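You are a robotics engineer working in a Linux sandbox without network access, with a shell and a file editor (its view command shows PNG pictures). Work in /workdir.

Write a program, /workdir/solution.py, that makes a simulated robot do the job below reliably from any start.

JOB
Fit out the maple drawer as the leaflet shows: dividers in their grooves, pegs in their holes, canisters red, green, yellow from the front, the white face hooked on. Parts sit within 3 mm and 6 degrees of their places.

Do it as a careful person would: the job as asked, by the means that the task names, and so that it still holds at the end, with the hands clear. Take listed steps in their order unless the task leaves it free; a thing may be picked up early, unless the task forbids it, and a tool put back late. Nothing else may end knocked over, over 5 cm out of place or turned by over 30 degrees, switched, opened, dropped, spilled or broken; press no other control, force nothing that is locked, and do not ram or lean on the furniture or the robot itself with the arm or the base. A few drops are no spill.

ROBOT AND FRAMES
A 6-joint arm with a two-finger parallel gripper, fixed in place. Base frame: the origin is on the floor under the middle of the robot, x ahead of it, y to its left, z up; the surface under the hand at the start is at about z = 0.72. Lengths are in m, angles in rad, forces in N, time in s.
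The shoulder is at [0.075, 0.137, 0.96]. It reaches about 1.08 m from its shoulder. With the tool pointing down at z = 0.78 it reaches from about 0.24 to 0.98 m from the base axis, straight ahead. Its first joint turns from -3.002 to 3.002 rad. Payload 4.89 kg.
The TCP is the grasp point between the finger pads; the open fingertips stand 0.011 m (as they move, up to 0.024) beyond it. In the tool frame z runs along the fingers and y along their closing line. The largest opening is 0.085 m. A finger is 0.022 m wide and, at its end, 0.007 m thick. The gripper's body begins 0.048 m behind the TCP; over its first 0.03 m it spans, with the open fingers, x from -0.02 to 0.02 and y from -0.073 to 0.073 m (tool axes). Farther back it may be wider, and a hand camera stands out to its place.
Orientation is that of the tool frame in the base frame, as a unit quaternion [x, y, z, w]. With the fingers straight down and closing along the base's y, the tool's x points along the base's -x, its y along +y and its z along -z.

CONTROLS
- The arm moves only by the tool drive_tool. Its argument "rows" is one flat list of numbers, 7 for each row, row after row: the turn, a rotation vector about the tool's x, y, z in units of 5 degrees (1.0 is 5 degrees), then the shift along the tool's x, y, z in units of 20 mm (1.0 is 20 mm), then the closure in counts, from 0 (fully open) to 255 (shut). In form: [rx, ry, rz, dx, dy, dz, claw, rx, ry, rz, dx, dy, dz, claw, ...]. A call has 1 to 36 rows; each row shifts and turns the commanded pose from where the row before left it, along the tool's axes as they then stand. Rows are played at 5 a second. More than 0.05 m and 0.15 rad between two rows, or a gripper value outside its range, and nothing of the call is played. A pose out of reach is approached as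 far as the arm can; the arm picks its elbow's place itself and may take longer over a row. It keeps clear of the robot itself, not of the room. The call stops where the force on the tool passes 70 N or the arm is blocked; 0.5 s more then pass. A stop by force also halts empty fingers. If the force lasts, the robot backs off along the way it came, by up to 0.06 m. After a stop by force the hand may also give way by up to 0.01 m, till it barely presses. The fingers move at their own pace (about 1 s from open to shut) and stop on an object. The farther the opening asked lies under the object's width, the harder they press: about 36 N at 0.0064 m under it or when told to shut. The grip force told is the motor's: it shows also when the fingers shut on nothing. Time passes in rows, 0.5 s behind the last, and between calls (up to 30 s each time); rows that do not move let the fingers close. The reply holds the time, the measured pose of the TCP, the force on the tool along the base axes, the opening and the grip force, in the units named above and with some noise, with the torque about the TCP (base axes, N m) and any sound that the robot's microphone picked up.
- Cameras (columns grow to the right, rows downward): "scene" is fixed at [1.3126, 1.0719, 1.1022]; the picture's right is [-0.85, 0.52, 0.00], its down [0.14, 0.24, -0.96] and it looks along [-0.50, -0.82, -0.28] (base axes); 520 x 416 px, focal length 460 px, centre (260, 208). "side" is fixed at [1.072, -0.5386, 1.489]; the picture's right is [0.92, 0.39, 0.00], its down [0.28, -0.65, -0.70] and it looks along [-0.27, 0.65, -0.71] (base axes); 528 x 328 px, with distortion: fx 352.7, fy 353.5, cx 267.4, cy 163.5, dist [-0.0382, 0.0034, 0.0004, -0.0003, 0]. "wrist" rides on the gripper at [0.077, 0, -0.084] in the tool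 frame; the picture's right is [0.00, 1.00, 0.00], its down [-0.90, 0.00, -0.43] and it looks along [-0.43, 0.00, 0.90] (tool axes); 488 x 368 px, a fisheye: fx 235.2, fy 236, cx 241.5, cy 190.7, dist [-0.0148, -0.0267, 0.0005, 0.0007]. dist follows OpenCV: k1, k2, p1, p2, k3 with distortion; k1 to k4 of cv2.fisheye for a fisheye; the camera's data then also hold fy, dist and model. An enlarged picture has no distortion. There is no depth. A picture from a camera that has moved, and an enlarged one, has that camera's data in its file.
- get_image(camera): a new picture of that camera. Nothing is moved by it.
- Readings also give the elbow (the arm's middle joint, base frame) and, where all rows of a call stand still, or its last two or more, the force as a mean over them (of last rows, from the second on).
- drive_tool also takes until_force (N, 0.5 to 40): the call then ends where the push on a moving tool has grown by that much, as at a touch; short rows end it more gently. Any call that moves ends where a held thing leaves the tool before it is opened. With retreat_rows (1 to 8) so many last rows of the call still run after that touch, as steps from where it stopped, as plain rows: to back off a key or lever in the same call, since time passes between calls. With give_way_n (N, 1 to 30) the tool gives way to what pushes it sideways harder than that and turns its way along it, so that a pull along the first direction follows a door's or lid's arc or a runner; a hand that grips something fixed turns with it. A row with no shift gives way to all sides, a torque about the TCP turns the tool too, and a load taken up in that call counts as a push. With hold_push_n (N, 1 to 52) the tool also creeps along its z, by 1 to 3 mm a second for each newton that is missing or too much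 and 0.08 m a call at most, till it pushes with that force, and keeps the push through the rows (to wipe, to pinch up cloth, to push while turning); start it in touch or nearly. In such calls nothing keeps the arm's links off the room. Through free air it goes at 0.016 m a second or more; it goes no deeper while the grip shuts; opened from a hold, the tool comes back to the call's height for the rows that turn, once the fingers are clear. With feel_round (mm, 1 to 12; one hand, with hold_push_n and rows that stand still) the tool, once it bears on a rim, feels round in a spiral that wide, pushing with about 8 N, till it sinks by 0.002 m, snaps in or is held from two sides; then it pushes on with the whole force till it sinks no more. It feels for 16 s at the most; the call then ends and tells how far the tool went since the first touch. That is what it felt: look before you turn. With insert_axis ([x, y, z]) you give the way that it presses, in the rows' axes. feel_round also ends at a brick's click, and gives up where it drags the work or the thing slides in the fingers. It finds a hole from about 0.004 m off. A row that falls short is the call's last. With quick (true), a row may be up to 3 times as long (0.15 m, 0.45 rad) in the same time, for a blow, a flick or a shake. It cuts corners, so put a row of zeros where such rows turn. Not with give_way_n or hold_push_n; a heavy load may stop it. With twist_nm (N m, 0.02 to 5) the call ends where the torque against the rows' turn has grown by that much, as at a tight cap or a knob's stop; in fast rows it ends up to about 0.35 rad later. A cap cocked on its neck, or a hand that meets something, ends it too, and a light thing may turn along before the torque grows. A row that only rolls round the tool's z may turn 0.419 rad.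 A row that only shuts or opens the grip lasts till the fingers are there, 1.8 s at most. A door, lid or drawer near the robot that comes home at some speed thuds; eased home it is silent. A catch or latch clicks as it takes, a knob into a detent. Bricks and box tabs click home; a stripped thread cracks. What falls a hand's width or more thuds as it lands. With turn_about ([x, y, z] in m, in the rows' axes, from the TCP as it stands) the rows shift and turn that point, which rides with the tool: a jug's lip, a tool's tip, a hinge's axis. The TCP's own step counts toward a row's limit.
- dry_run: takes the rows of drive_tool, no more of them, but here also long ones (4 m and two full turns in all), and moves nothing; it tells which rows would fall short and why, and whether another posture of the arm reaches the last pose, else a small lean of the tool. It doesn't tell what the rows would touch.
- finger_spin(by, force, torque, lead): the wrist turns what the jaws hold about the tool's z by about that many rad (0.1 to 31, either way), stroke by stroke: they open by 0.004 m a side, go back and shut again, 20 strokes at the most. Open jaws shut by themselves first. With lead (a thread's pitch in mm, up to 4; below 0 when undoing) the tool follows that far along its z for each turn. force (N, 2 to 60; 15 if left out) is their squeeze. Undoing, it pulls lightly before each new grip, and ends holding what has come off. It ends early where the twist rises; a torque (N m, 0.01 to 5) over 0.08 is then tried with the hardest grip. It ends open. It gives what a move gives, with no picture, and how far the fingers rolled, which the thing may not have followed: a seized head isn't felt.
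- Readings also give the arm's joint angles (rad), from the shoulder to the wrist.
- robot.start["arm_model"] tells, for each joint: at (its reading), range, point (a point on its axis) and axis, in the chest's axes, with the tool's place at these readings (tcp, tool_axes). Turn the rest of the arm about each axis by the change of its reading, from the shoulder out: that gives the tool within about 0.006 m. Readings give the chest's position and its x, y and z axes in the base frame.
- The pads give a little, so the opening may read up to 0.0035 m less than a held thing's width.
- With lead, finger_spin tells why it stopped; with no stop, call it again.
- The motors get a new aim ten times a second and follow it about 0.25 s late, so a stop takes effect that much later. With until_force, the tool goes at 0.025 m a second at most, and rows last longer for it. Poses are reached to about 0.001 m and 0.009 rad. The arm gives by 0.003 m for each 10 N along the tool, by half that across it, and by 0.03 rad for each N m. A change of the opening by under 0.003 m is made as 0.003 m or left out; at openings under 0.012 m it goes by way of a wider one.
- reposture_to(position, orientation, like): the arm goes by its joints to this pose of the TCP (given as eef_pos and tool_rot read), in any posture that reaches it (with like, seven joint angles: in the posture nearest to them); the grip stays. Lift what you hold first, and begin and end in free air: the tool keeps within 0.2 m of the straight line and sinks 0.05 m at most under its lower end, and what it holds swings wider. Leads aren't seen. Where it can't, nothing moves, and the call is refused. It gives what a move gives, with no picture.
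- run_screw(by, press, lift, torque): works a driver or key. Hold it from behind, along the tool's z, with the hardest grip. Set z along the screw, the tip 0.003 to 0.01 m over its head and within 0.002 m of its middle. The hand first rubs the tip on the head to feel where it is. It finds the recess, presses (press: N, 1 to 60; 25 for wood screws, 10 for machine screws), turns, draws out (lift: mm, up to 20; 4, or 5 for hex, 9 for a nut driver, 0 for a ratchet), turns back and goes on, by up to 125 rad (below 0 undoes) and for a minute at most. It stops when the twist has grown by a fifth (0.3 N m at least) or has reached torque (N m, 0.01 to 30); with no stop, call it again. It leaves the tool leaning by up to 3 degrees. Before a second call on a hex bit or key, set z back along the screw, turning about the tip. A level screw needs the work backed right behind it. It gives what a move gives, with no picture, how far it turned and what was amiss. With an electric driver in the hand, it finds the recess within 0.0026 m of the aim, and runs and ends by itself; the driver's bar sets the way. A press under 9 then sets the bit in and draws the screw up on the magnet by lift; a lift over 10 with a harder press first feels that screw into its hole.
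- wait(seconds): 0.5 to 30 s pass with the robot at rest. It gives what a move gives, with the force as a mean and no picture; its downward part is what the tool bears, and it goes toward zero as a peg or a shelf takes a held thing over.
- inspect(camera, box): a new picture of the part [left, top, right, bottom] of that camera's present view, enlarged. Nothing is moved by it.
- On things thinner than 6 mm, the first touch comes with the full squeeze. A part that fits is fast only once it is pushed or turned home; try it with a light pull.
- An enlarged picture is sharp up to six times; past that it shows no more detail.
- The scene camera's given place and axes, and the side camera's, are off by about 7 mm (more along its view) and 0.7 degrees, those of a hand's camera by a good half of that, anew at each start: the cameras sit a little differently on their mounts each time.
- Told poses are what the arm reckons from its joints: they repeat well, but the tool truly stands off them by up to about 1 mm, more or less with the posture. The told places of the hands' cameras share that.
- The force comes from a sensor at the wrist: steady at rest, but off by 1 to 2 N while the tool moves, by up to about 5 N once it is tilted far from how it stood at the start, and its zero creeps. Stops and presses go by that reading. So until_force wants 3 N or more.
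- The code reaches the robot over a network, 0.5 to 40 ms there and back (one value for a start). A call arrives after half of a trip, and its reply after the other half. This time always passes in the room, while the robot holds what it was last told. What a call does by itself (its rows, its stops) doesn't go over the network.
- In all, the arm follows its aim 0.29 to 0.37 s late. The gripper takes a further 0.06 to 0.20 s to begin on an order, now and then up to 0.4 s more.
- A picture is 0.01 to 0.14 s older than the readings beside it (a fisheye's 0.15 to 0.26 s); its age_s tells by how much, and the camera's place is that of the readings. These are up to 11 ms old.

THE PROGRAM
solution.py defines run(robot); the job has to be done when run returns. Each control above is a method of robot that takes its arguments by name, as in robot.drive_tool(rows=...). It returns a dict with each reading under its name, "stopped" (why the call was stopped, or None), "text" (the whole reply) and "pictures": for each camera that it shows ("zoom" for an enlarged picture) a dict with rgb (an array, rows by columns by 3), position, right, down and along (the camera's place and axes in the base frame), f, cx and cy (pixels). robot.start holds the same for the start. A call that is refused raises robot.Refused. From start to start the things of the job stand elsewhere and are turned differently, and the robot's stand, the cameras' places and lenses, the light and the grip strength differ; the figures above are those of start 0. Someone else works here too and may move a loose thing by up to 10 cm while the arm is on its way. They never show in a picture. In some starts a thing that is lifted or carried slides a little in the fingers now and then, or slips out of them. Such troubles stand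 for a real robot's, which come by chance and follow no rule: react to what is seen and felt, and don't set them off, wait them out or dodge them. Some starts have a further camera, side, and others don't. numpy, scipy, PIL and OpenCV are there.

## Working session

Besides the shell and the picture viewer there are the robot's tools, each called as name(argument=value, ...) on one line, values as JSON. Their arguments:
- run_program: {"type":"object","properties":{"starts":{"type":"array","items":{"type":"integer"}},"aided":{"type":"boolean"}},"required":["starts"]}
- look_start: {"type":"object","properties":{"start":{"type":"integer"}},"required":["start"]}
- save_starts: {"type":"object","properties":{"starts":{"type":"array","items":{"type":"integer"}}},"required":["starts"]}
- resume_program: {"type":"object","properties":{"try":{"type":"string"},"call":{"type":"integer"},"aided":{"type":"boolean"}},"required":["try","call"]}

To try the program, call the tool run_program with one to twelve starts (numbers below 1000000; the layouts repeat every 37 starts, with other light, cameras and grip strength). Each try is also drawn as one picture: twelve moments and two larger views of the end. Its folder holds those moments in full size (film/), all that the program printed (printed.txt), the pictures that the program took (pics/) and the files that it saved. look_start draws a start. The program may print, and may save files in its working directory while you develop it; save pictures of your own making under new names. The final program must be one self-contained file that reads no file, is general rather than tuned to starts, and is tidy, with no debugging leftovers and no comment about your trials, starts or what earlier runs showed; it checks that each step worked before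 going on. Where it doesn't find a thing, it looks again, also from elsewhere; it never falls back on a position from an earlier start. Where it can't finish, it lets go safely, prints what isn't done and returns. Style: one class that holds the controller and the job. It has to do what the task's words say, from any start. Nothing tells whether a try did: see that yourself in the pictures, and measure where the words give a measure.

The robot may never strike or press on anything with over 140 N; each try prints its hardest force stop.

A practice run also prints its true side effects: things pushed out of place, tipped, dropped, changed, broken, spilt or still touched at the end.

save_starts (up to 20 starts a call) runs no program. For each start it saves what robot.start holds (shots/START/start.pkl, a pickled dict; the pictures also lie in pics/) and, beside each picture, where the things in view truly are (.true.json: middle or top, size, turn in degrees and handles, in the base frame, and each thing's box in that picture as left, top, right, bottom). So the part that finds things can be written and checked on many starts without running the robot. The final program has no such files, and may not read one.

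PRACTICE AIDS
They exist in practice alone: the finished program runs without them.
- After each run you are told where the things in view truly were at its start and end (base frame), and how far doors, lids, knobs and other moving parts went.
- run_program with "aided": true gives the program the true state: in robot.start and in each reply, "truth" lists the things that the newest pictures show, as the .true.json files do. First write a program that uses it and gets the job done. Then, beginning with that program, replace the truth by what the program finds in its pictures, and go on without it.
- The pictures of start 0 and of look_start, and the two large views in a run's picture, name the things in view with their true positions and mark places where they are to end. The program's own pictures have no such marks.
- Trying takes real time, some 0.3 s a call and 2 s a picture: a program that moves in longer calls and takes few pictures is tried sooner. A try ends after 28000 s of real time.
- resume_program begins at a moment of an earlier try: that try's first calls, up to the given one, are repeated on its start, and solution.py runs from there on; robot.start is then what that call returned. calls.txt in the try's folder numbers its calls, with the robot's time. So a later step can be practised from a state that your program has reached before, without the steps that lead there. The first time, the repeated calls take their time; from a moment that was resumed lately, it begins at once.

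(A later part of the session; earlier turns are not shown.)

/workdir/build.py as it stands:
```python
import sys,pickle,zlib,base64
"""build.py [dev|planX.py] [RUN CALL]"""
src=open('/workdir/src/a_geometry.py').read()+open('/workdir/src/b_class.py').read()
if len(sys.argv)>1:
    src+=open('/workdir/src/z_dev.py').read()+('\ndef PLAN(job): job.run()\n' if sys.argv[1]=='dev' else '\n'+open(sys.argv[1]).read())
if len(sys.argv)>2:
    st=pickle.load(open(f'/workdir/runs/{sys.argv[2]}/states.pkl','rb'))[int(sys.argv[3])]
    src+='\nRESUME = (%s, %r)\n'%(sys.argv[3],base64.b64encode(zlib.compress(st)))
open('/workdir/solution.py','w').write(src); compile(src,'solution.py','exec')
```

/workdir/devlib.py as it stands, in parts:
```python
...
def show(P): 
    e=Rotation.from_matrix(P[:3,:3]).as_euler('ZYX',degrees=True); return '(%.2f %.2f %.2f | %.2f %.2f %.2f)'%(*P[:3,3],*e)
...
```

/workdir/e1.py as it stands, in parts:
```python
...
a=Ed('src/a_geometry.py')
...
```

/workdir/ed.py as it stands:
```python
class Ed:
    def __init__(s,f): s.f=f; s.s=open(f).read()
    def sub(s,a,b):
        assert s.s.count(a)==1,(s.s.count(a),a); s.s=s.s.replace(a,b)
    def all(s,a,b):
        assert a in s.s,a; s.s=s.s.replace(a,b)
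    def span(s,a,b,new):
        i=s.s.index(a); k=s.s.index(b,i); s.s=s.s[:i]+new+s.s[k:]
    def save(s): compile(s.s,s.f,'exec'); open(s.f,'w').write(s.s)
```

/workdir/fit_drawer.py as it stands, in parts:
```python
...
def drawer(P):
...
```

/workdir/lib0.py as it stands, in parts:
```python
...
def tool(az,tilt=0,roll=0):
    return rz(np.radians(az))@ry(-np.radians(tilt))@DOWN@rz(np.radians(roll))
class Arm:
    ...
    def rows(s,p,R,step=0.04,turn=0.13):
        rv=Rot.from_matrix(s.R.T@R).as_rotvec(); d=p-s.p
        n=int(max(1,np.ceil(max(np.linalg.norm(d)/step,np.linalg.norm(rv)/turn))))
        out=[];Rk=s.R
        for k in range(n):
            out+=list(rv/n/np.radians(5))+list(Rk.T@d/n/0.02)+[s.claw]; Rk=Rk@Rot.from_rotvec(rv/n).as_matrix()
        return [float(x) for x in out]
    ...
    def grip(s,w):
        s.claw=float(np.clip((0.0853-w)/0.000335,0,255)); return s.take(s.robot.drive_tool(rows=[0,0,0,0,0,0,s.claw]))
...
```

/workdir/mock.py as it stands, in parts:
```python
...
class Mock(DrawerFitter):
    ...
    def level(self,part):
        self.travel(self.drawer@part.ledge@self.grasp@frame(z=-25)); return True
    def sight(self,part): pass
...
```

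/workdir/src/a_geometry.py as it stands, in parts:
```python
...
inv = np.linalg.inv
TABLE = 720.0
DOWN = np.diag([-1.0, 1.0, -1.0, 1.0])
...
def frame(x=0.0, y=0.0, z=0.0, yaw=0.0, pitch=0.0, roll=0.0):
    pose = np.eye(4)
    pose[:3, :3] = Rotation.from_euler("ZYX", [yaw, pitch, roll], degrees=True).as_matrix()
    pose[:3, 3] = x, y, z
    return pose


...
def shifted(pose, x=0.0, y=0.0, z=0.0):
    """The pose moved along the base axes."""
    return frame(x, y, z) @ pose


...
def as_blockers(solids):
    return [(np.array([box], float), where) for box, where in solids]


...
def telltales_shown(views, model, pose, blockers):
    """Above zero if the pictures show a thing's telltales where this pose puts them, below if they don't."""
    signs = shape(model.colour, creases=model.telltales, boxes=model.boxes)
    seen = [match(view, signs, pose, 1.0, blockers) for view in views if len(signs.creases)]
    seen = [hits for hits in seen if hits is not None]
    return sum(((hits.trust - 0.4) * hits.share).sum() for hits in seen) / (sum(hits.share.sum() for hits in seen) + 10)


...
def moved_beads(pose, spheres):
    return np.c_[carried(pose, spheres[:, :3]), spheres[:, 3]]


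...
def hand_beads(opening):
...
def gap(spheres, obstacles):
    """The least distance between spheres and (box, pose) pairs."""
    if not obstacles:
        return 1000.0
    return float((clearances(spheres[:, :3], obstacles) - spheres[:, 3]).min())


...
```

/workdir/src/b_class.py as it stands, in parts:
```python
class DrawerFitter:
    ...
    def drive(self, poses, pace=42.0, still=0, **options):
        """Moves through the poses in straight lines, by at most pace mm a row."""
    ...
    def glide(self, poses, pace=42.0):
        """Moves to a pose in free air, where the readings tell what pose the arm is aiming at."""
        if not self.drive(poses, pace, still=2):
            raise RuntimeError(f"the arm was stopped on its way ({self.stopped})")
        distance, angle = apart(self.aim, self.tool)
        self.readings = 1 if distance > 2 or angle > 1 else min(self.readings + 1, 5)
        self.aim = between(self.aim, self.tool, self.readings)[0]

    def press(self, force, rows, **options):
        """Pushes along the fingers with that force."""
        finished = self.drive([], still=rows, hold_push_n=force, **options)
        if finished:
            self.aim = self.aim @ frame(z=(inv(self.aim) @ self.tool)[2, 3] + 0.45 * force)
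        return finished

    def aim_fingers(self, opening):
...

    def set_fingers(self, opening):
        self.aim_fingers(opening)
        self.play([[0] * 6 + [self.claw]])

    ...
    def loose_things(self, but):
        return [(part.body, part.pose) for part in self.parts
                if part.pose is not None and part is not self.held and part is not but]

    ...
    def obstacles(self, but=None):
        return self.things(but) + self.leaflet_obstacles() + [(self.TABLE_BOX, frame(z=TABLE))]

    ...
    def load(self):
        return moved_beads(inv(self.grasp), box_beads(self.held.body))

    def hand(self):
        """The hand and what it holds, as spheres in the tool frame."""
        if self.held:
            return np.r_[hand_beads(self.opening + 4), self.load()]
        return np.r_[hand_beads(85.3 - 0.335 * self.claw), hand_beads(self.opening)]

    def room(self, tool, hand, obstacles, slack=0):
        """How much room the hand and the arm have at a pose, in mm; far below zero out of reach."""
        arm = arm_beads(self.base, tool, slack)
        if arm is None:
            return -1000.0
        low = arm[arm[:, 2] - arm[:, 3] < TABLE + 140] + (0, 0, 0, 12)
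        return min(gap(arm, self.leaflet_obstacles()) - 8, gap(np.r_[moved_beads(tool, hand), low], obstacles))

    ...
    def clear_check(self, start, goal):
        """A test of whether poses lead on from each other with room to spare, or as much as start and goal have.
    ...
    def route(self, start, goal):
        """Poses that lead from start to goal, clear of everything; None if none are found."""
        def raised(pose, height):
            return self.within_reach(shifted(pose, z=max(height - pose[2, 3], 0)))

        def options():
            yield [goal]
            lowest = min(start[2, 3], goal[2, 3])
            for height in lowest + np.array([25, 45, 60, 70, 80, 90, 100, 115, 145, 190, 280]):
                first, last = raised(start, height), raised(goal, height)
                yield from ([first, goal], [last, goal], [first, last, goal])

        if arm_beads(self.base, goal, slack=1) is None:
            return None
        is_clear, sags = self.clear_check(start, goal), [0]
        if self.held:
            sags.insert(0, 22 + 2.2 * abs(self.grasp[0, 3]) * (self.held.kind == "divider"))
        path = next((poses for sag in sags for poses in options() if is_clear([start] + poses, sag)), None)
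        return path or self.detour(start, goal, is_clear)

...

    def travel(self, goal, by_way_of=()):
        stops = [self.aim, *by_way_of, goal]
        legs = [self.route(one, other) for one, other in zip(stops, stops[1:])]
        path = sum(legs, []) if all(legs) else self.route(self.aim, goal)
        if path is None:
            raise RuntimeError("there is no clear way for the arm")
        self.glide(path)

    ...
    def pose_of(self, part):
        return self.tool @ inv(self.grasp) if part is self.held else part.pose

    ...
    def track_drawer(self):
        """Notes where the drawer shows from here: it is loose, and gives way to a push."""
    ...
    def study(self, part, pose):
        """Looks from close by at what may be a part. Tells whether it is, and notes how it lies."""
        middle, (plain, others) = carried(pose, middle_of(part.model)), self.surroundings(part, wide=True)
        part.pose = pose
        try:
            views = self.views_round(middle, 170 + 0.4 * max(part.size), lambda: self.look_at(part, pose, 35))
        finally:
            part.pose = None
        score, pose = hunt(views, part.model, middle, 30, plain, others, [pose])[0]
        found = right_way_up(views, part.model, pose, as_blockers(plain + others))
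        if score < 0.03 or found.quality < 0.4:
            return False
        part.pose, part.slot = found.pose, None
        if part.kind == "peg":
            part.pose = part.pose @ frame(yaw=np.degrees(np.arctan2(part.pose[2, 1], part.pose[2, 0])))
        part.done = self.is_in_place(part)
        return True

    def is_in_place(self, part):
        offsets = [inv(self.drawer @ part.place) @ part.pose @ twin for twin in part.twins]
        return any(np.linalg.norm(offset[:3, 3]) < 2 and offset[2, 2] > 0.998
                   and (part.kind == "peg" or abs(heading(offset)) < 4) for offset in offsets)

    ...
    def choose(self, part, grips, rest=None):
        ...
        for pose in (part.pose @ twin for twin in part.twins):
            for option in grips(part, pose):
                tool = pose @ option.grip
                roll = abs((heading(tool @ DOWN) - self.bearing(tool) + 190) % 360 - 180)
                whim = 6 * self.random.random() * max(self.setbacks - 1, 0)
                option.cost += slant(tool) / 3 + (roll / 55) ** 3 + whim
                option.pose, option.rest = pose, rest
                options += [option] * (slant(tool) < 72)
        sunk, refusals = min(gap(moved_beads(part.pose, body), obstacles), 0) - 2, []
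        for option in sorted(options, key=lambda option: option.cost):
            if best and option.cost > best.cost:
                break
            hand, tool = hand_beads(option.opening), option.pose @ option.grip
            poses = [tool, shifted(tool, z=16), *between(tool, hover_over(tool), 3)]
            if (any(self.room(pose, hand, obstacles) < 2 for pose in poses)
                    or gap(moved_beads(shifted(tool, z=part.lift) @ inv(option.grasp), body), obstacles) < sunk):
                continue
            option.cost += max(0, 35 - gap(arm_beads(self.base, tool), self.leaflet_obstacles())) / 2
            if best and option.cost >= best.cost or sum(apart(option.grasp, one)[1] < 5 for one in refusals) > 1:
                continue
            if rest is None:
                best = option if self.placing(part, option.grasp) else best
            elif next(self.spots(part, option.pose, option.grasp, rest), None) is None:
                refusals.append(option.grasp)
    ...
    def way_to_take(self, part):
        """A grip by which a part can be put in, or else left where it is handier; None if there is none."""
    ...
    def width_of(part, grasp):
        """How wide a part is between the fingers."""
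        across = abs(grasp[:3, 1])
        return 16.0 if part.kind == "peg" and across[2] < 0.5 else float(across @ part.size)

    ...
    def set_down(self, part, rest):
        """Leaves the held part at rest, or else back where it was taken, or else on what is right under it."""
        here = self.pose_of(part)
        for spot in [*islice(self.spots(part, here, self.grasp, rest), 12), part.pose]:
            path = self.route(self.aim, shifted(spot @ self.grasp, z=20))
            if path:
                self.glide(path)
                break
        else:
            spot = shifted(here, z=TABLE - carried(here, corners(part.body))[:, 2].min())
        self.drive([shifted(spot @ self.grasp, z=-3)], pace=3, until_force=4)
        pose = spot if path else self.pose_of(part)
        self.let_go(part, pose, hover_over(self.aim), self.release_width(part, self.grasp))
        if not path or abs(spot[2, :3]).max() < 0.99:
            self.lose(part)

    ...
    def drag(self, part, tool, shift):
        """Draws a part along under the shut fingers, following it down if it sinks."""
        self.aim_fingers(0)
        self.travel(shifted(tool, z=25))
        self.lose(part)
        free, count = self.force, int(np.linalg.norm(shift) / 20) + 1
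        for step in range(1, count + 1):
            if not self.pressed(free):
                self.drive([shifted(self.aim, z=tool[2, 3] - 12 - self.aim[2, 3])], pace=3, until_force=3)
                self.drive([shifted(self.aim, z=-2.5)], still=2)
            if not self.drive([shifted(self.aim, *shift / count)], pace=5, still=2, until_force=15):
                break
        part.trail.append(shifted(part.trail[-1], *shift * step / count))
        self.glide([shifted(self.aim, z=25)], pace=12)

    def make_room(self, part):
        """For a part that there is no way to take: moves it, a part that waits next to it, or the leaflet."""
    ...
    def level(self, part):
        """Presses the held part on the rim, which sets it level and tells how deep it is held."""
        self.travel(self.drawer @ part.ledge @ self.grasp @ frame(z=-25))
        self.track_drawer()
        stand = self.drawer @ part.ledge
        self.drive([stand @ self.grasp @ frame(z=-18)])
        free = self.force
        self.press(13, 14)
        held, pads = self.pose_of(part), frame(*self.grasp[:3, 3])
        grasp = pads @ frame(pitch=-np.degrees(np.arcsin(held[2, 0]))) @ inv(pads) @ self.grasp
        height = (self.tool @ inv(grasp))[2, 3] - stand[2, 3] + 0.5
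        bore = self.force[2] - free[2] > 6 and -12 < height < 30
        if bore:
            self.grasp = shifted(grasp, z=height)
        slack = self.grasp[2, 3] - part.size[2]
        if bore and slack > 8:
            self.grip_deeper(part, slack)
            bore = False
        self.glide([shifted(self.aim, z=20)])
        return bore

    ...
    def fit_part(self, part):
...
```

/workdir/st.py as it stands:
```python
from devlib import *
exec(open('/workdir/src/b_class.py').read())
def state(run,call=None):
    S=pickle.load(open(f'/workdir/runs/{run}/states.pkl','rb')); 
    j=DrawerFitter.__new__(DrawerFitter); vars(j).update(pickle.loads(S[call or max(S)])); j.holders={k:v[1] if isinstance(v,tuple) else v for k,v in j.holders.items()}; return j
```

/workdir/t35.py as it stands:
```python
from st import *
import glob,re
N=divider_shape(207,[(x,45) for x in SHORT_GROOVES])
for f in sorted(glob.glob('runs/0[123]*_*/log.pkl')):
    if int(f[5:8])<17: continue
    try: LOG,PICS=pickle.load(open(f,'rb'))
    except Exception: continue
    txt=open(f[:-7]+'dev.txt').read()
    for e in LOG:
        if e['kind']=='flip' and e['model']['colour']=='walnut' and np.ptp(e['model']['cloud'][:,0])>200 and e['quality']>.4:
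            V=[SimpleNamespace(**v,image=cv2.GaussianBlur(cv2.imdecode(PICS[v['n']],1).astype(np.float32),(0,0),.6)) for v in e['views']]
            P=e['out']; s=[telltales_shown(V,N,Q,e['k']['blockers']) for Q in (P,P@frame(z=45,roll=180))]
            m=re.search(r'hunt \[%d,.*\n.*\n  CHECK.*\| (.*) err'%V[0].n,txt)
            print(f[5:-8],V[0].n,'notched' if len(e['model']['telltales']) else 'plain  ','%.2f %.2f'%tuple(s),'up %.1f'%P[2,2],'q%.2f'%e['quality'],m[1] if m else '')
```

```bash
cd /workdir && export OMP_NUM_THREADS=1 OPENBLAS_NUM_THREADS=1 && sed -i "s|    txt=open(f\[:-7\]+'dev.txt').read()|    import os; txt=open(f[:-7]+('dev.txt' if os.path.exists(f[:-7]+'dev.txt') else 'printed.txt')).read()|" t35.py && python3 t35.py
```

```text
022_start0 36 notched 0.47 0.27 up 1.0 q0.93 long notched divider
022_start2 41 notched 0.50 0.17 up 0.9 q0.77 long notched divider
023_start1 81 plain   -0.03 -0.16 up -1.0 q0.83 long plain divider
023_start12 66 plain   -0.16 -0.01 up 1.0 q0.90 long plain divider
023_start17 58 plain   -0.01 0.20 up 1.0 q0.89 long plain divider
023_start2 55 plain   -0.09 0.09 up 1.0 q0.89 long plain divider
023_start2 104 plain   -0.30 -0.26 up 0.2 q0.92 long notched divider
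023_start5 40 notched 0.51 0.18 up 1.0 q0.88 long notched divider
023_start5 89 plain   -0.10 0.08 up 0.9 q0.81 long plain divider
023_start7 61 plain   -0.19 -0.16 up 1.0 q0.87 long plain divider
023_start7 105 plain   -0.34 -0.35 up -0.0 q0.92 long plain divider
024_start38 41 notched 0.51 0.22 up 0.9 q0.75 
024_start67 61 plain   -0.01 0.06 up 0.9 q0.83 
025_start44 124 plain   -0.00 0.14 up 0.9 q0.77 
026_start43 36 notched 0.47 0.16 up 1.0 q0.81 long notched divider
026_start45 40 notched 0.48 0.22 up 1.0 q0.86 long notched divider
026_start45 104 plain   -0.15 0.06 up 1.0 q0.96 long plain divider
026_start49 55 plain   -0.08 0.09 up 1.0 q0.91 long plain divider
026_start49 103 plain   -0.11 0.03 up 1.0 q0.94 long plain divider
026_start52 81 plain   -0.34 -0.35 up -0.0 q0.75 long plain divider
026_start54 36 notched 0.44 -0.00 up 1.0 q0.82 long notched divider
026_start54 120 plain   -0.11 0.03 up 1.0 q0.74 long plain divider
026_start54 185 plain   -0.08 0.09 up 1.0 q0.81 long plain divider
030_start72 36 notched 0.54 -0.02 up 0.8 q0.79 
030_start72 94 notched -0.28 -0.29 up -0.3 q0.69 
030_start72 156 plain   0.54 -0.12 up -0.0 q0.96 
030_start74 56 plain   -0.09 0.16 up 1.0 q0.90 
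030_start77 41 notched 0.51 0.09 up 0.9 q0.74 
030_start77 107 plain   -0.27 -0.31 up 0.4 q0.92 
030_start77 150 plain   -0.32 -0.31 up 0.1 q0.88 
```

```bash
cd /workdir && export OMP_NUM_THREADS=1 OPENBLAS_NUM_THREADS=1 && cat > e4.py <<'E'
from ed import Ed
b=Ed('src/b_class.py')
# identity
b.span('''        part.pose, part.slot = found.pose, None
        if part.kind == "peg":''','    def is_in_place(','''        sought, pose = part, found.pose
        if part in self.dividers[:3]:
            part, pose = self.tell_apart(part, views, pose, as_blockers(plain + others))
        if part.kind == "peg":
            pose = pose @ frame(yaw=np.degrees(np.arctan2(pose[2, 1], pose[2, 0])))
        if part is not sought:
            part.trail += [pose, pose]
        part.pose, part.slot = pose, None
        part.done = self.is_in_place(part)
        return part is sought

    def tell_apart(self, sought, views, pose, blockers):
        """Which of the long dividers it is that was found at a pose, and how that one lies."""
        notched = self.dividers[0]
        shown, notches_up = max(((telltales_shown(views, notched.model, flipped, blockers), flipped)
                                 for flipped in (pose, pose @ frame(z=45, roll=180))), key=lambda item: item[0])
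        if sought is notched and shown < 0.25:
            return min(self.dividers[1:3], key=lambda other: other.pose is not None), pose
        if not notched.done and shown > 0.35:
            return notched, notches_up
        return sought, pose

''')
# sag
b.sub('''    def hand(self):
''','''    def sag(self):
        """How far the held part may have sunk by sliding or turning in the fingers."""
        return 22 + 2.2 * abs(self.grasp[0, 3]) * (self.held.kind == "divider")

    def hand(self):
''')
b.sub('''        is_clear, sags = self.clear_check(start, goal), [0]
        if self.held:
            sags.insert(0, 22 + 2.2 * abs(self.grasp[0, 3]) * (self.held.kind == "divider"))
''','''        is_clear, sags = self.clear_check(start, goal), (self.sag(), 0) if self.held else (0,)
''')
b.sub("path = self.route(self.aim, shifted(spot @ self.grasp, z=20))","path = self.route(self.aim, shifted(spot @ self.grasp, z=min(self.sag(), 70)))")
b.sub('''        self.travel(self.drawer @ part.ledge @ self.grasp @ frame(z=-25))
        self.track_drawer()
        stand = self.drawer @ part.ledge
        self.drive([stand @ self.grasp @ frame(z=-18)])
        free = self.force
        self.press(13, 14)
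''','''        self.travel(shifted(self.drawer @ part.ledge @ self.grasp, z=min(self.sag(), 70) + 5))
        self.track_drawer()
        stand, free = self.drawer @ part.ledge, self.force
        if not self.drive([stand @ self.grasp @ frame(z=-15)], pace=5, until_force=4):
            # It hangs down by its longer end, which is drawn back up by wiping along the rim.
            sunk = self.pose_of(part)[2, 3] - stand[2, 3]
            wipe = stand[:3, 0] * np.clip(self.grasp[0, 3] / 10, -1, 1) * min(sunk, 45)
            self.press(8, 20, shifted(self.aim, *wipe))
            self.glide([shifted(self.aim, z=sunk + 10)], pace=12)
            return False
        self.press(13, 14)
''')
b.sub('''    def press(self, force, rows, **options):
        """Pushes along the fingers with that force."""
        finished = self.drive([], still=rows, hold_push_n=force, **options)
        if finished:
            self.aim = self.aim @ frame(z=(inv(self.aim) @ self.tool)[2, 3] + 0.45 * force)
        return finished
''','''    def press(self, force, rows, *poses):
        """Pushes along the fingers with that force: on the way through the poses, and then for so many rows."""
        if self.drive(poses, pace=2.5, still=rows, hold_push_n=force):
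            self.aim = self.aim @ frame(z=(inv(self.aim) @ self.tool)[2, 3] + 0.45 * force)
''')
b.sub("self.press(8, 20, shifted(self.aim, *wipe))","self.press(8, 8, shifted(self.aim, *wipe))")
# shut first where it is tight
b.sub('''    def travel(self, goal, by_way_of=()):
''','''    def travel(self, goal, by_way_of=()):
        shutting = not self.held and self.opening > self.aimed_opening() + 5
        if shutting and self.room(goal, self.hand(), self.obstacles()) < 11:
            self.set_fingers(self.aimed_opening())
''')
b.sub("hand_beads(85.3 - 0.335 * self.claw)","hand_beads(self.aimed_opening())")
b.sub('''    def set_fingers(self, opening):''','''    def aimed_opening(self):
        return max(85.3 - 0.335 * self.claw, 0.0)

    def set_fingers(self, opening):''')
b.sub("self.drive([shifted(self.aim, z=tool[2, 3] - 12 - self.aim[2, 3])], pace=3, until_force=3)","self.drive([shifted(self.aim, z=lowest - self.aim[2, 3])], pace=3, until_force=3)")
b.sub('''        free, count = self.force, int(np.linalg.norm(shift) / 20) + 1
''','''        free, count, lowest = self.force, int(np.linalg.norm(shift) / 20) + 1, max(tool[2, 3] - 24, TABLE + 24)
''')
# the shutting fingers must not catch another part
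b.sub('''            if (any(self.room(pose, hand, obstacles) < 2 for pose in poses)
''','''            shutting = np.linspace(option.opening, self.width_of(part, option.grasp), 5)[1:]
            if (any(self.room(pose, hand, obstacles) < 2 for pose in poses)
                    or any(gap(moved_beads(tool, hand_beads(round(width))), loose) < -1 for width in shutting)
''')
b.sub('''        sunk, refusals = min(gap(moved_beads(part.pose, body), obstacles), 0) - 2, []
''','''        sunk, loose, refusals = min(gap(moved_beads(part.pose, body), obstacles), 0) - 2, self.loose_things(part), []
''')
b.save()
E
python3 e4.py; grep -n "self.press(" src/b_class.py; cat > t36.py <<'E'
from st import *
j=state('030_start72',25); p=j.dividers[0]
LOG,PICS=pickle.load(open('runs/030_start72/log.pkl','rb'))
e=[e for e in LOG if e['kind']=='flip'][0]; p.pose=e['out']; p.slot=None
c=j.way_to_take(p); print(c and (c.cost,c.opening,show(c.grip@DOWN),c.rest))
if c is None:
    j.take=lambda o,c: print('take',o.name,c.cost,c.rest); j.drag=lambda *a: print('drag',a[2]); j.move_leaflet=lambda *a: print('leaflet')
    j.make_room(p)
E
python3 t36.py; cat drops.py
```

```text
1072:            self.press(8, 8, shifted(self.aim, *wipe))
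1075:        self.press(13, 14)
1202:        self.press(8, 14)
(41.886352454039724, np.float64(67.62187927159414), '(0.00 -30.11 43.01 | 0.00 0.00 35.00)', None)
"""drops.py gen N | run KIND [ids]"""
from mock import *
from multiprocessing import Pool
def one(seed):
    rnd=np.random.default_rng(seed); i=int(rnd.integers(37)); kind=('divider','peg','canister','divider','peg','canister','face')[seed%7]
    k=int(rnd.choice([n for n,p in enumerate(fresh(0).parts) if p.kind==kind])); j=fresh(i,k); p=j.parts[k]; j.watch=W=[]
    quiet(j,j.fit_part,p)
    if not W: return None
    n=int(rnd.integers(len(W))); a,b,g=W[n]; s=rnd.random(); tool=between(a,b,10)[int(s*10)]; pose=tool@inv(g); leaflet=j.leaflet
    j=fresh(i,k); j.leaflet=leaflet; p=j.parts[k]; v=(b-a)[:3,3]*5*.8
    P=phys.settle(p,pose@twist(np.r_[0,0,0,rnd.normal(0,.03,3)]),j.true_obstacles(p),v+rnd.normal(0,15,3),rnd.normal(0,.8,3))
    return dict(id=seed,i=i,k=k,kind=kind,row=n,rows=len(W),tool=b,pose=P,leaflet=leaflet,start=p.pose,fell=pose)
def prepare(c):
    j=fresh(c['i'],c['k']); p=j.parts[c['k']]; j.leaflet=c['leaflet']; j.truth[p.name]=c['pose']; p.trail=[p.pose,c['fell']]; p.pose=p.slot=None; j.aim=j.tool=shifted(c['tool'],z=0); j.opening=0; j.claw=255
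    if j.room(j.aim,j.hand(),j.true_obstacles(None))<0: j.aim=j.tool=j.drawer@frame(-20,0,260)@DOWN
    return j,p
def where(j,p,P):
    L=inv(j.drawer)@P; c=carried(L,(0,0,p.size[2]/2)); return '%s (%.0f %.0f %.0f) ax(%.2f %.2f %.2f)'%(p.name,*c,*L[2,:3])
import os; LIMIT=int(os.environ.get('LIMIT',40))
def trial(c):
    j,p=prepare(c); j.checking=True; t=time.process_time()
    import signal
    def late(*a): raise TimeoutError
    signal.signal(signal.SIGALRM,late); signal.alarm(LIMIT)
    try: ok=quiet(j,j.fit_part,p)
    except TimeoutError: ok=False; j.say('TIMEOUT',[f.name for f in traceback.extract_tb(sys.exc_info()[2])][3:9])
    except Exception: ok=False; j.say(traceback.format_exc()[-400:])
    signal.alarm(0)
    return c['id'],ok,j.worst,j.notes,time.process_time()-t,where(j,p,c['pose']),c['row'],c['rows']
CASES=lambda:{c['id']:c for c in pickle.load(open('/workdir/cases.pkl','rb'))}
if __name__=='__main__':
    if sys.argv[1]=='gen':
        with Pool(2) as P: pickle.dump([c for c in P.map(one,range(int(sys.argv[2])),1) if c],open('cases.pkl','wb'))
    else:
        C=[c for c in CASES().values() if (c['id'] in map(int,sys.argv[2:]) if sys.argv[1]=='ids' else c['kind'] in sys.argv[1])]; res=[]
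        if sys.argv[1]!='ids' and len(sys.argv)>2: C=C[:int(sys.argv[2])]
        with Pool(2) as P:
            for r in P.imap_unordered(trial,C):
                res.append(r)
                if not r[1] or r[2][0]<-3 or len(r[3])>5 or r[4]>90 or sys.argv[1]=='ids': print(r[0],'ok' if r[1] else 'FAIL',r[5],'row %d/%d'%r[6:],'worst %.0f %s'%r[2],'|'.join(r[3])[:230],'%.0fs'%r[4],flush=True)
        print('ok %d of %d'%(sum(r[1] for r in res),len(res)),'mean %.0fs'%np.mean([r[4] for r in res]),'FAILED:',*[r[0] for r in res if not r[1]])
```

```bash
cd /workdir && export OMP_NUM_THREADS=1 OPENBLAS_NUM_THREADS=1 && cat > e5.py <<'E'
from ed import Ed
b=Ed('src/b_class.py')
b.sub('''            self.press(8, 8, shifted(self.aim, *wipe))
            self.glide([shifted(self.aim, z=sunk + 10)], pace=12)
            return False
''','''            self.press(8, 5, shifted(self.aim, *wipe))
''')
b.save()
m=Ed('mock.py')
m.sub("self.travel(self.drawer@part.ledge@self.grasp@frame(z=-25)); return True","self.travel(shifted(self.drawer@part.ledge@self.grasp,z=min(self.sag(),70)+5)); self.aim=self.tool=shifted(self.drawer@part.ledge@self.grasp,z=14); return True")
m.save()
E
python3 e5.py; sed -n '/def level/,/def grip_deeper/p' src/b_class.py; (python3 mock.py $(seq 0 18) > /tmp/m1.txt 2>&1 & python3 mock.py $(seq 19 36) > /tmp/m2.txt 2>&1; wait); cat /tmp/m1.txt /tmp/m2.txt | cut -c1-30 | grep -vc "True worst 0"; grep -h '!' /tmp/m1.txt /tmp/m2.txt; timeout 500 python3 drops.py divider
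```

```text
    def level(self, part):
        """Presses the held part on the rim, which sets it level and tells how deep it is held."""
        self.travel(shifted(self.drawer @ part.ledge @ self.grasp, z=min(self.sag(), 70) + 5))
        self.track_drawer()
        stand, free = self.drawer @ part.ledge, self.force
        if not self.drive([stand @ self.grasp @ frame(z=-15)], pace=5, until_force=4):
            # It hangs down by its longer end, which is drawn back up by wiping along the rim.
            sunk = self.pose_of(part)[2, 3] - stand[2, 3]
            wipe = stand[:3, 0] * np.clip(self.grasp[0, 3] / 10, -1, 1) * min(sunk, 45)
            self.press(8, 5, shifted(self.aim, *wipe))
        self.press(13, 14)
        held, pads = self.pose_of(part), frame(*self.grasp[:3, 3])
        grasp = pads @ frame(pitch=-np.degrees(np.arcsin(held[2, 0]))) @ inv(pads) @ self.grasp
        height = (self.tool @ inv(grasp))[2, 3] - stand[2, 3] + 0.5
        bore = self.force[2] - free[2] > 6 and -12 < height < 30
        if bore:
            self.grasp = shifted(grasp, z=height)
        slack = self.grasp[2, 3] - part.size[2]
        if bore and slack > 8:
            self.grip_deeper(part, slack)
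            bore = False
        self.glide([shifted(self.aim, z=20)])
        return bore

    def grip_deeper(self, part, depth):
0
3 ok long notched divider (67 -282 34) ax(-0.00 0.86 0.51) row 2/12 worst 6 put hold* c0 s0 o20|set [-129. -405.   22.] up1.0|hold* c3 s0 o20|set [-170. -105.   22.] up1.0|drag [-11.  11.]|hold* c3 s0 o20|set [-291.  394.   22.] up1.0|hold c3 s0 o59|set [   0. -156.   82.] up0.0|take c55 s62 o43 9s
91 FAIL first plain divider (-7 -125 47) ax(-0.34 -0.94 0.00) row 4/12 worst 44 look ! there is no way to grip the first plain divider 3s
413 FAIL long notched divider (12 -166 22) ax(0.00 0.00 1.00) row 5/11 worst 43 look ! there is no way to grip the long notched divider 3s
371 FAIL first plain divider (8 -197 4) ax(-0.00 1.00 0.00) row 4/12 worst -0 look drag [-15.   0.]|TIMEOUT ['fit_part', 'work_on', 'make_room', 'make_room', 'would_help', 'way_to_take'] 39s
490 FAIL first plain divider (-7 -122 47) ax(-0.34 -0.94 0.00) row 5/13 worst 44 look ! there is no way to grip the first plain divider 3s
ok 156 of 160 mean 2s FAILED: 91 413 371 490
```

```bash
cd /workdir && cat > planR.py <<'E'
def PLAN(job):
    todo = [p for p in job.parts if not p.done]
    for p in todo[:2 if todo[0] is job.dividers[0] else 1]:
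        if not p.done and not job.fit_part(p): break
E
grep STATE runs/030_start79/dev.txt | head -6; python3 build.py planR.py 030_start79 107
```

```text
STATE 0
STATE 39
STATE 63
STATE 84
STATE 107
STATE 159
```

resume_program(try="030_start79", call=107)

```text
start 79: the program ran to its end; ended at 435 s after 122 calls; force stops 0; side effects: none; picture: runs/031_start79/film.png
truly, at the start (base frame, m): long notched divider middle [0.818, -0.219, 0.748], turned 106.0 degrees; long plain divider middle [0.807, -0.18, 0.748], turned 106.0 degrees; long plain divider middle [0.829, -0.257, 0.748], turned 106.0 degrees; short notched divider middle [0.851, -0.334, 0.748], turned 106.0 degrees; short notched divider middle [0.84, -0.296, 0.748], turned 106.0 degrees; walnut cup peg middle [0.669, -0.301, 0.759], turned 96.0 degrees; walnut cup peg middle [0.622, -0.306, 0.759], turned 96.0 degrees; walnut cup peg middle [0.664, -0.246, 0.759], turned 96.0 degrees; walnut cup peg middle [0.616, -0.251, 0.759], turned 96.0 degrees; walnut cup peg middle [0.659, -0.192, 0.759], turned 96.0 degrees; walnut cup peg middle [0.611, -0.196, 0.759], turned 96.0 degrees; red canister middle [0.768, 0.434, 0.754], turned 88.0 degrees; green canister middle [0.637, 0.474, 0.754], turned 150.0 degrees; yellow canister middle [0.897, 0.454, 0.754], turned 151.0 degrees; white drawer face middle [0.728, 0.343, 0.771], turned 174.0 degrees; leaflet middle [0.453, 0.016, 0.853], turned 84.0 degrees
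truly, at the end (base frame, m): long notched divider middle [0.766, -0.013, 0.75], turned 90.0 degrees; long plain divider middle [0.765, 0.053, 0.75], turned 90.0 degrees; long plain divider middle [0.766, 0.117, 0.75], turned 90.0 degrees; short notched divider middle [0.801, -0.013, 0.75], turned 0.0 degrees; short notched divider middle [0.732, -0.012, 0.75], turned -180.0 degrees; walnut cup peg middle [0.669, -0.301, 0.759], turned 96.0 degrees; walnut cup peg middle [0.622, -0.306, 0.759], turned 96.0 degrees; walnut cup peg middle [0.664, -0.246, 0.759], turned 96.0 degrees; walnut cup peg middle [0.616, -0.251, 0.759], turned 96.0 degrees; walnut cup peg middle [0.659, -0.192, 0.759], turned 96.0 degrees; walnut cup peg middle [0.611, -0.196, 0.759], turned 96.0 degrees; red canister middle [0.768, 0.434, 0.754], turned 88.0 degrees; green canister middle [0.637, 0.474, 0.754], turned 150.0 degrees; yellow canister middle [0.897, 0.454, 0.754], turned 151.0 degrees; white drawer face middle [0.728, 0.343, 0.771], turned 174.0 degrees; maple drawer box middle [0.765, 0.08, 0.759], turned 90.0 degrees
front short divider: the front short divider did not go in
front short divider: the arm was stopped on its way (stopped in row 27: the held thing left the tool; the comm
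END t435 real 400 done xxxxx----------
```

```bash
cd /workdir && grep -vE '^    (scan|fit)' runs/031_start79/dev.txt | cut -c1-175 | head -100
```

```text
STATE 107
> fit_part front short divider t176
> take front short divider t176
  #108 t179.3 12r [ 829.9 -338.1  812.6] F [-0.11, -0.2, -0.37] T [-0.04, -0.06, 0.03] w20.0 
> check_place front short divider t179
  = 1.2912088577304732 q0.95 (0.05 -0.00 -0.10|0.00 -0.01 -0.00)
  #110 t180.7 2r [ 830.3 -339.3  797.1] F [-0.5, -0.1, 0.0] T [0.0, -0.06, 0.04] w20.0 
  #111 t182.8 7r until_force=5 [ 830.2 -339.6  766.2] F [-0.6, 0.2, -0.3] T [-0.05, -0.09, 0.03] w20.0 
  #112 t184.1 1r [ 830.2 -339.6  766.3] F [-0.44, 0.08, 0.06] T [-0.01, -0.06, 0.03] w8.1 
  #113 t185.6 4r [ 829.6 -339.1  801.3] F [-0.57, 0.12, -0.69] T [-0.03, -0.09, 0.01] w8.1 
  took cost 3 open 20 slant 0 grip (-22.00 0.00 41.00|0.00 0.00 0.00) rest False
> put_in front short divider t186
> level front short divider t186
  #114 t189.6 15r [660.7 -26.1 916.3] F [0.57, -1.0, 4.22] T [-0.26, -0.12, 0.07] w8.1 
  #116 t190.7 13r until_force=4 [660.2 -26.2 916. ] F [-0.3, 0.0, 0.3] T [0.01, -0.11, 0.03] w8.1 stopped in row 2: the force on the tool changed by as much as was aske
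  #117 t196.2 24r hold_push_n=8 [660.7 -70.4 915.1] F [-0.3, 2.14, 7.58] T [0.09, -0.06, 0.02] w8.1 
  #118 t199.7 14r hold_push_n=13 [660.9 -70.8 915. ] F [-0.85, 2.06, 12.39] T [0.08, 0.04, 0.02] w8.1 
  #119 t200.9 3r [660.2 -71.5 929.3] F [-0.48, 0.2, -0.61] T [-0.03, -0.02, -0.01] w8.1 
  grasp (-21.76 -0.29 41.15|0.00 0.00 0.00) drawer (766.47 81.02 720.13|-0.07 0.01 0.06) False held (659.96 -49.74 888.15|90.16 0.00 -0.16)
> level front short divider t201
  #120 t202.4 4r [661.3 -26.5 915.7] F [-0.43, -1.17, 2.29] T [-0.24, -0.06, 0.02] w8.1 
  #122 t203.6 13r until_force=4 [661.3 -26.4 915.4] F [-0.3, -0.1, -0.4] T [0.01, -0.05, 0.02] w8.1 stopped in row 3: the force on the tool changed by as much as was aske
  #123 t209.1 24r hold_push_n=8 [661.7 -70.6 915.1] F [-0.5, 2.86, 7.59] T [0.05, 0.0, 0.03] w8.1 
  #124 t212.6 14r hold_push_n=13 [662.  -70.8 915. ] F [-1.12, 2.16, 12.01] T [-0.08, 0.04, 0.01] w8.1 
  #125 t213.8 3r [661.2 -71.8 928.1] F [-0.45, 0.07, -0.81] T [0.01, 0.01, 0.01] w8.1 
  grasp (-21.76 -0.29 41.15|0.00 0.00 0.00) drawer (766.51 80.82 720.13|-0.04 0.01 0.06) False held (660.89 -49.75 887.11|89.59 -0.40 0.24)
> level front short divider t214
  #126 t215.3 4r [660.4 -26.4 915.2] F [-0.21, -1.09, 1.45] T [-0.13, -0.03, 0.02] w8.1 
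  #128 t216.5 13r until_force=4 [660.3 -26.2 915.1] F [-0.1, 0.2, 0.9] T [-0.02, -0.03, 0.02] w8.1 stopped in row 3: the force on the tool changed by as much as was aske
  #129 t221.9 24r hold_push_n=8 [660.5 -70.  914.9] F [-0.37, 3.07, 7.96] T [0.21, -0.06, 0.02] w8.1 
  #130 t225.4 14r hold_push_n=13 [661.2 -70.4 914.8] F [-1.0, 2.34, 12.42] T [0.01, 0.07, 0.01] w8.1 
  #131 t226.7 3r [660.4 -70.9 928.7] F [-0.4, -0.04, -0.6] T [0.01, -0.02, 0.02] w8.1 
  grasp (-21.76 -0.29 41.15|0.00 0.00 0.00) drawer (766.63 80.84 720.13|-0.04 0.01 0.06) False held (660.16 -49.26 887.49|90.16 0.16 -0.16)
> level front short divider t227
  #132 t228.3 4r [660.7 -26.7 915.2] F [-0.04, -0.72, 1.26] T [-0.23, -0.02, 0.02] w8.1 
  #134 t229.3 13r until_force=4 [660.7 -26.5 915. ] F [0.1, 0.0, 0.3] T [0.0, -0.1, 0.04] w8.1 stopped in row 2: the force on the tool changed by as much as was aske
  #135 t234.8 24r hold_push_n=8 [661.8 -71.2 914.9] F [-0.91, 2.68, 7.97] T [0.09, -0.01, 0.0] w8.1 
  #136 t238.3 14r hold_push_n=13 [662.  -71.6 914.8] F [-1.22, 2.37, 12.39] T [0.03, 0.0, 0.01] w8.1 
  #137 t239.6 3r [661.  -71.6 928.5] F [-0.45, -0.1, -0.53] T [0.03, -0.02, 0.02] w8.1 
  grasp (-21.76 -0.29 41.15|0.00 0.00 0.00) drawer (766.11 80.66 720.13|0.01 0.01 0.06) False held (660.47 -49.79 887.39|90.16 -0.08 0.24)
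> level front short divider t240
  #138 t241.1 4r [660.6 -27.3 915.2] F [-0.37, -0.72, 1.85] T [-0.21, -0.05, 0.0] w8.1 
  #140 t242.3 13r until_force=4 [660.8 -26.7 914.6] F [-0.4, -0.5, -0.5] T [0.07, -0.06, 0.01] w8.1 stopped in row 3: the force on the tool changed by as much as was aske
  #141 t247.8 24r hold_push_n=8 [660.9 -71.2 914.6] F [-0.32, 2.7, 7.96] T [0.09, -0.04, 0.01] w8.1 
  #142 t251.3 14r hold_push_n=13 [661.2 -71.5 914.5] F [-0.83, 2.07, 12.28] T [0.0, 0.04, 0.01] w8.1 
  #143 t252.6 3r [660.2 -72.1 927.9] F [-0.39, 0.21, -0.59] T [0.02, 0.03, 0.02] w8.1 
  grasp (-21.76 -0.29 41.15|0.00 0.00 0.00) drawer (766.39 80.97 720.13|0.04 0.01 0.06) False held (660.18 -50.23 886.82|89.60 -0.16 -0.16)
front short divider: the front short divider did not go in
> set_down front short divider t253
  #144 t254.5 5r [584.8 -92.9 836.1] F [0.73, 2.62, 8.96] T [-0.04, -0.28, 0.09] w8.1 
  #145 t255.5 26r until_force=4 [584.4 -93.6 836.1] F [0.3, 0.6, 2.0] T [-0.07, -0.16, 0.06] w8.1 stopped in row 3: the force on the tool changed by as much as was aske
> let_go front short divider t256
  #146 t256.8 1r [584.  -93.7 835.6] F [-0.14, 0.22, 0.24] T [-0.01, -0.02, 0.03] w23.5 
  #147 t258.3 4r [584.2 -93.5 881.4] F [-0.56, 0.18, -0.42] T [0.05, -0.01, 0.02] w23.5 
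  left (583.23 -71.33 720.00|89.60 0.00 0.00)
> take front short divider t258
  #148 t264.6 27r [583.6 -49.5 825.2] F [-0.18, -0.22, -0.69] T [0.0, -0.03, 0.02] w29.2 stopped in row 27: the held thing left the tool; the commanded pose is
front short divider: the arm was stopped on its way (stopped in row 27: the held thing left the tool; the commanded pose is now the measured one)
> take front short divider t265
  #149 t265.9 3r [583.5 -49.5 817. ] F [-0.22, 0.05, -0.19] T [-0.03, -0.01, 0.04] w29.2 
> check_place front short divider t266
  = None q0.30 (-0.27 -0.02 0.00|0.08 -0.00 -0.00)
  not taken cost 15 open 20 slant 0 grip (-22.00 0.00 51.00|0.00 0.00 0.00) rest False
> locate front short divider t266
STATE 150
> find_strayed front short divider t266
  #151 t267.7 4r [582.8 -48.9 890.3] F [-0.96, 0.02, -0.22] T [-0.05, -0.02, 0.02] w29.2 
  #152 t272.8 22r [ 561.3 -105.1  954.5] F [-1.1, 0.76, -0.59] T [-0.1, -0.12, -0.04] w84.5 
  #154 t276.2 13r [647.4 -92.1 947.2] F [0.4, -0.58, 0.19] T [0.08, 0.08, 0.03] w84.5 
  #156 t278.1 6r [544.8 -59.6 954.6] F [-1.16, 0.53, -0.38] T [-0.07, -0.11, 0.0] w84.5 
  #158 t281.3 12r [584.6 -31.6 954.6] F [-0.3, -0.53, -0.6] T [0.08, -0.03, 0.03] w84.5 
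  hunt [153, 155, 157, 159] [1.39, 1.38, 1.38, 1.37] (589.44 -69.56 724.33|-95.34 0.02 89.70) 5s
> study front short divider t281
  #160 t291.6 23r [565.4 -71.1 857.2] F [-0.97, 0.63, -0.37] T [-0.1, -0.1, -0.01] w84.5 
  #162 t295.0 13r [626.9 -86.6 840.7] F [0.39, -0.44, 0.39] T [0.02, 0.08, 0.05] w84.5 
  #164 t297.0 6r [577.  -68.  856.5] F [-0.59, 0.27, -0.19] T [-0.04, -0.09, 0.02] w84.5 
  #166 t300.3 13r [567.3 -63.9 856.7] F [-0.07, -0.27, -0.54] T [0.06, -0.02, 0.02] w84.5 
  hunt [161, 163, 165, 167] [1.5, 1.43, 1.43, 1.42] (590.11 -70.17 722.99|-95.50 0.11 89.52) 4s
  flip q0.95 (545.33 -65.88 723.36|84.51 -0.13 90.47)
STATE 167
> make_room front short divider t300
> drag front short divider t300
  #168 t314.4 14r [574.1 -68.1 776.6] F [0.86, -0.81, -0.03] T [0.1, 0.12, 0.03] w0.0 
  #169 t317.1 11r until_force=3 [574.1 -68.1 753.2] F [0.4, -0.5, 1.0] T [0.06, 0.05, 0.04] w0.0 stopped in row 10: the force on the tool changed by as much as was ask
  #170 t318.4 3r [574.1 -68.1 753.1] F [-0.8, -0.39, 5.49] T [0.11, 0.09, 0.03] w0.0 
  #171 t320.2 6r until_force=15 [585.2 -58.4 753. ] F [-0.92, -2.75, 5.18] T [0.06, 0.05, 0.01] w0.0 
  #172 t321.9 5r [584.8 -57.5 775.6] F [0.6, -0.58, -0.49] T [0.1, 0.15, 0.01] w0.0 
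  dragged (574.20 -68.03 751.34|172.00 -14.86 -177.94) [11. 11.]
> locate front short divider t322
STATE 172
> find_strayed front short divider t322
  #173 t323.7 5r [584.6 -57.1 889.8] F [-0.12, -0.44, 0.35] T [0.12, 0.06, 0.0] w0.0 
  #174 t326.8 12r [ 524.1 -100.   954.6] F [-0.95, 0.86, -0.86] T [-0.09, -0.13, -0.03] w85.3 
  #176 t330.1 13r [609.9 -87.2 946.9] F [0.38, -0.45, -0.23] T [0.1, 0.03, 0.02] w85.3 
  #178 t332.1 6r [506.8 -53.6 954.5] F [-1.11, 0.28, -0.69] T [-0.01, -0.1, 0.02] w85.3 
  #180 t335.5 13r [546.9 -25.8 954.6] F [-0.45, -0.19, -0.44] T [-0.01, -0.09, 0.05] w85.3 
  hunt [175, 177, 179, 181] [1.53, 1.51, 1.5, 1.39] (601.57 -59.77 722.60|-95.49 -0.07 88.08) 4s
> study front short divider t336
  #182 t344.4 23r [577.  -60.3 854.9] F [-1.03, 0.82, -0.71] T [-0.09, -0.1, -0.03] w85.3 
  #184 t347.8 13r [639.9 -75.1 840. ] F [0.23, -0.4, -0.22] T [0.04, 0.01, 0.03] w85.3 
```

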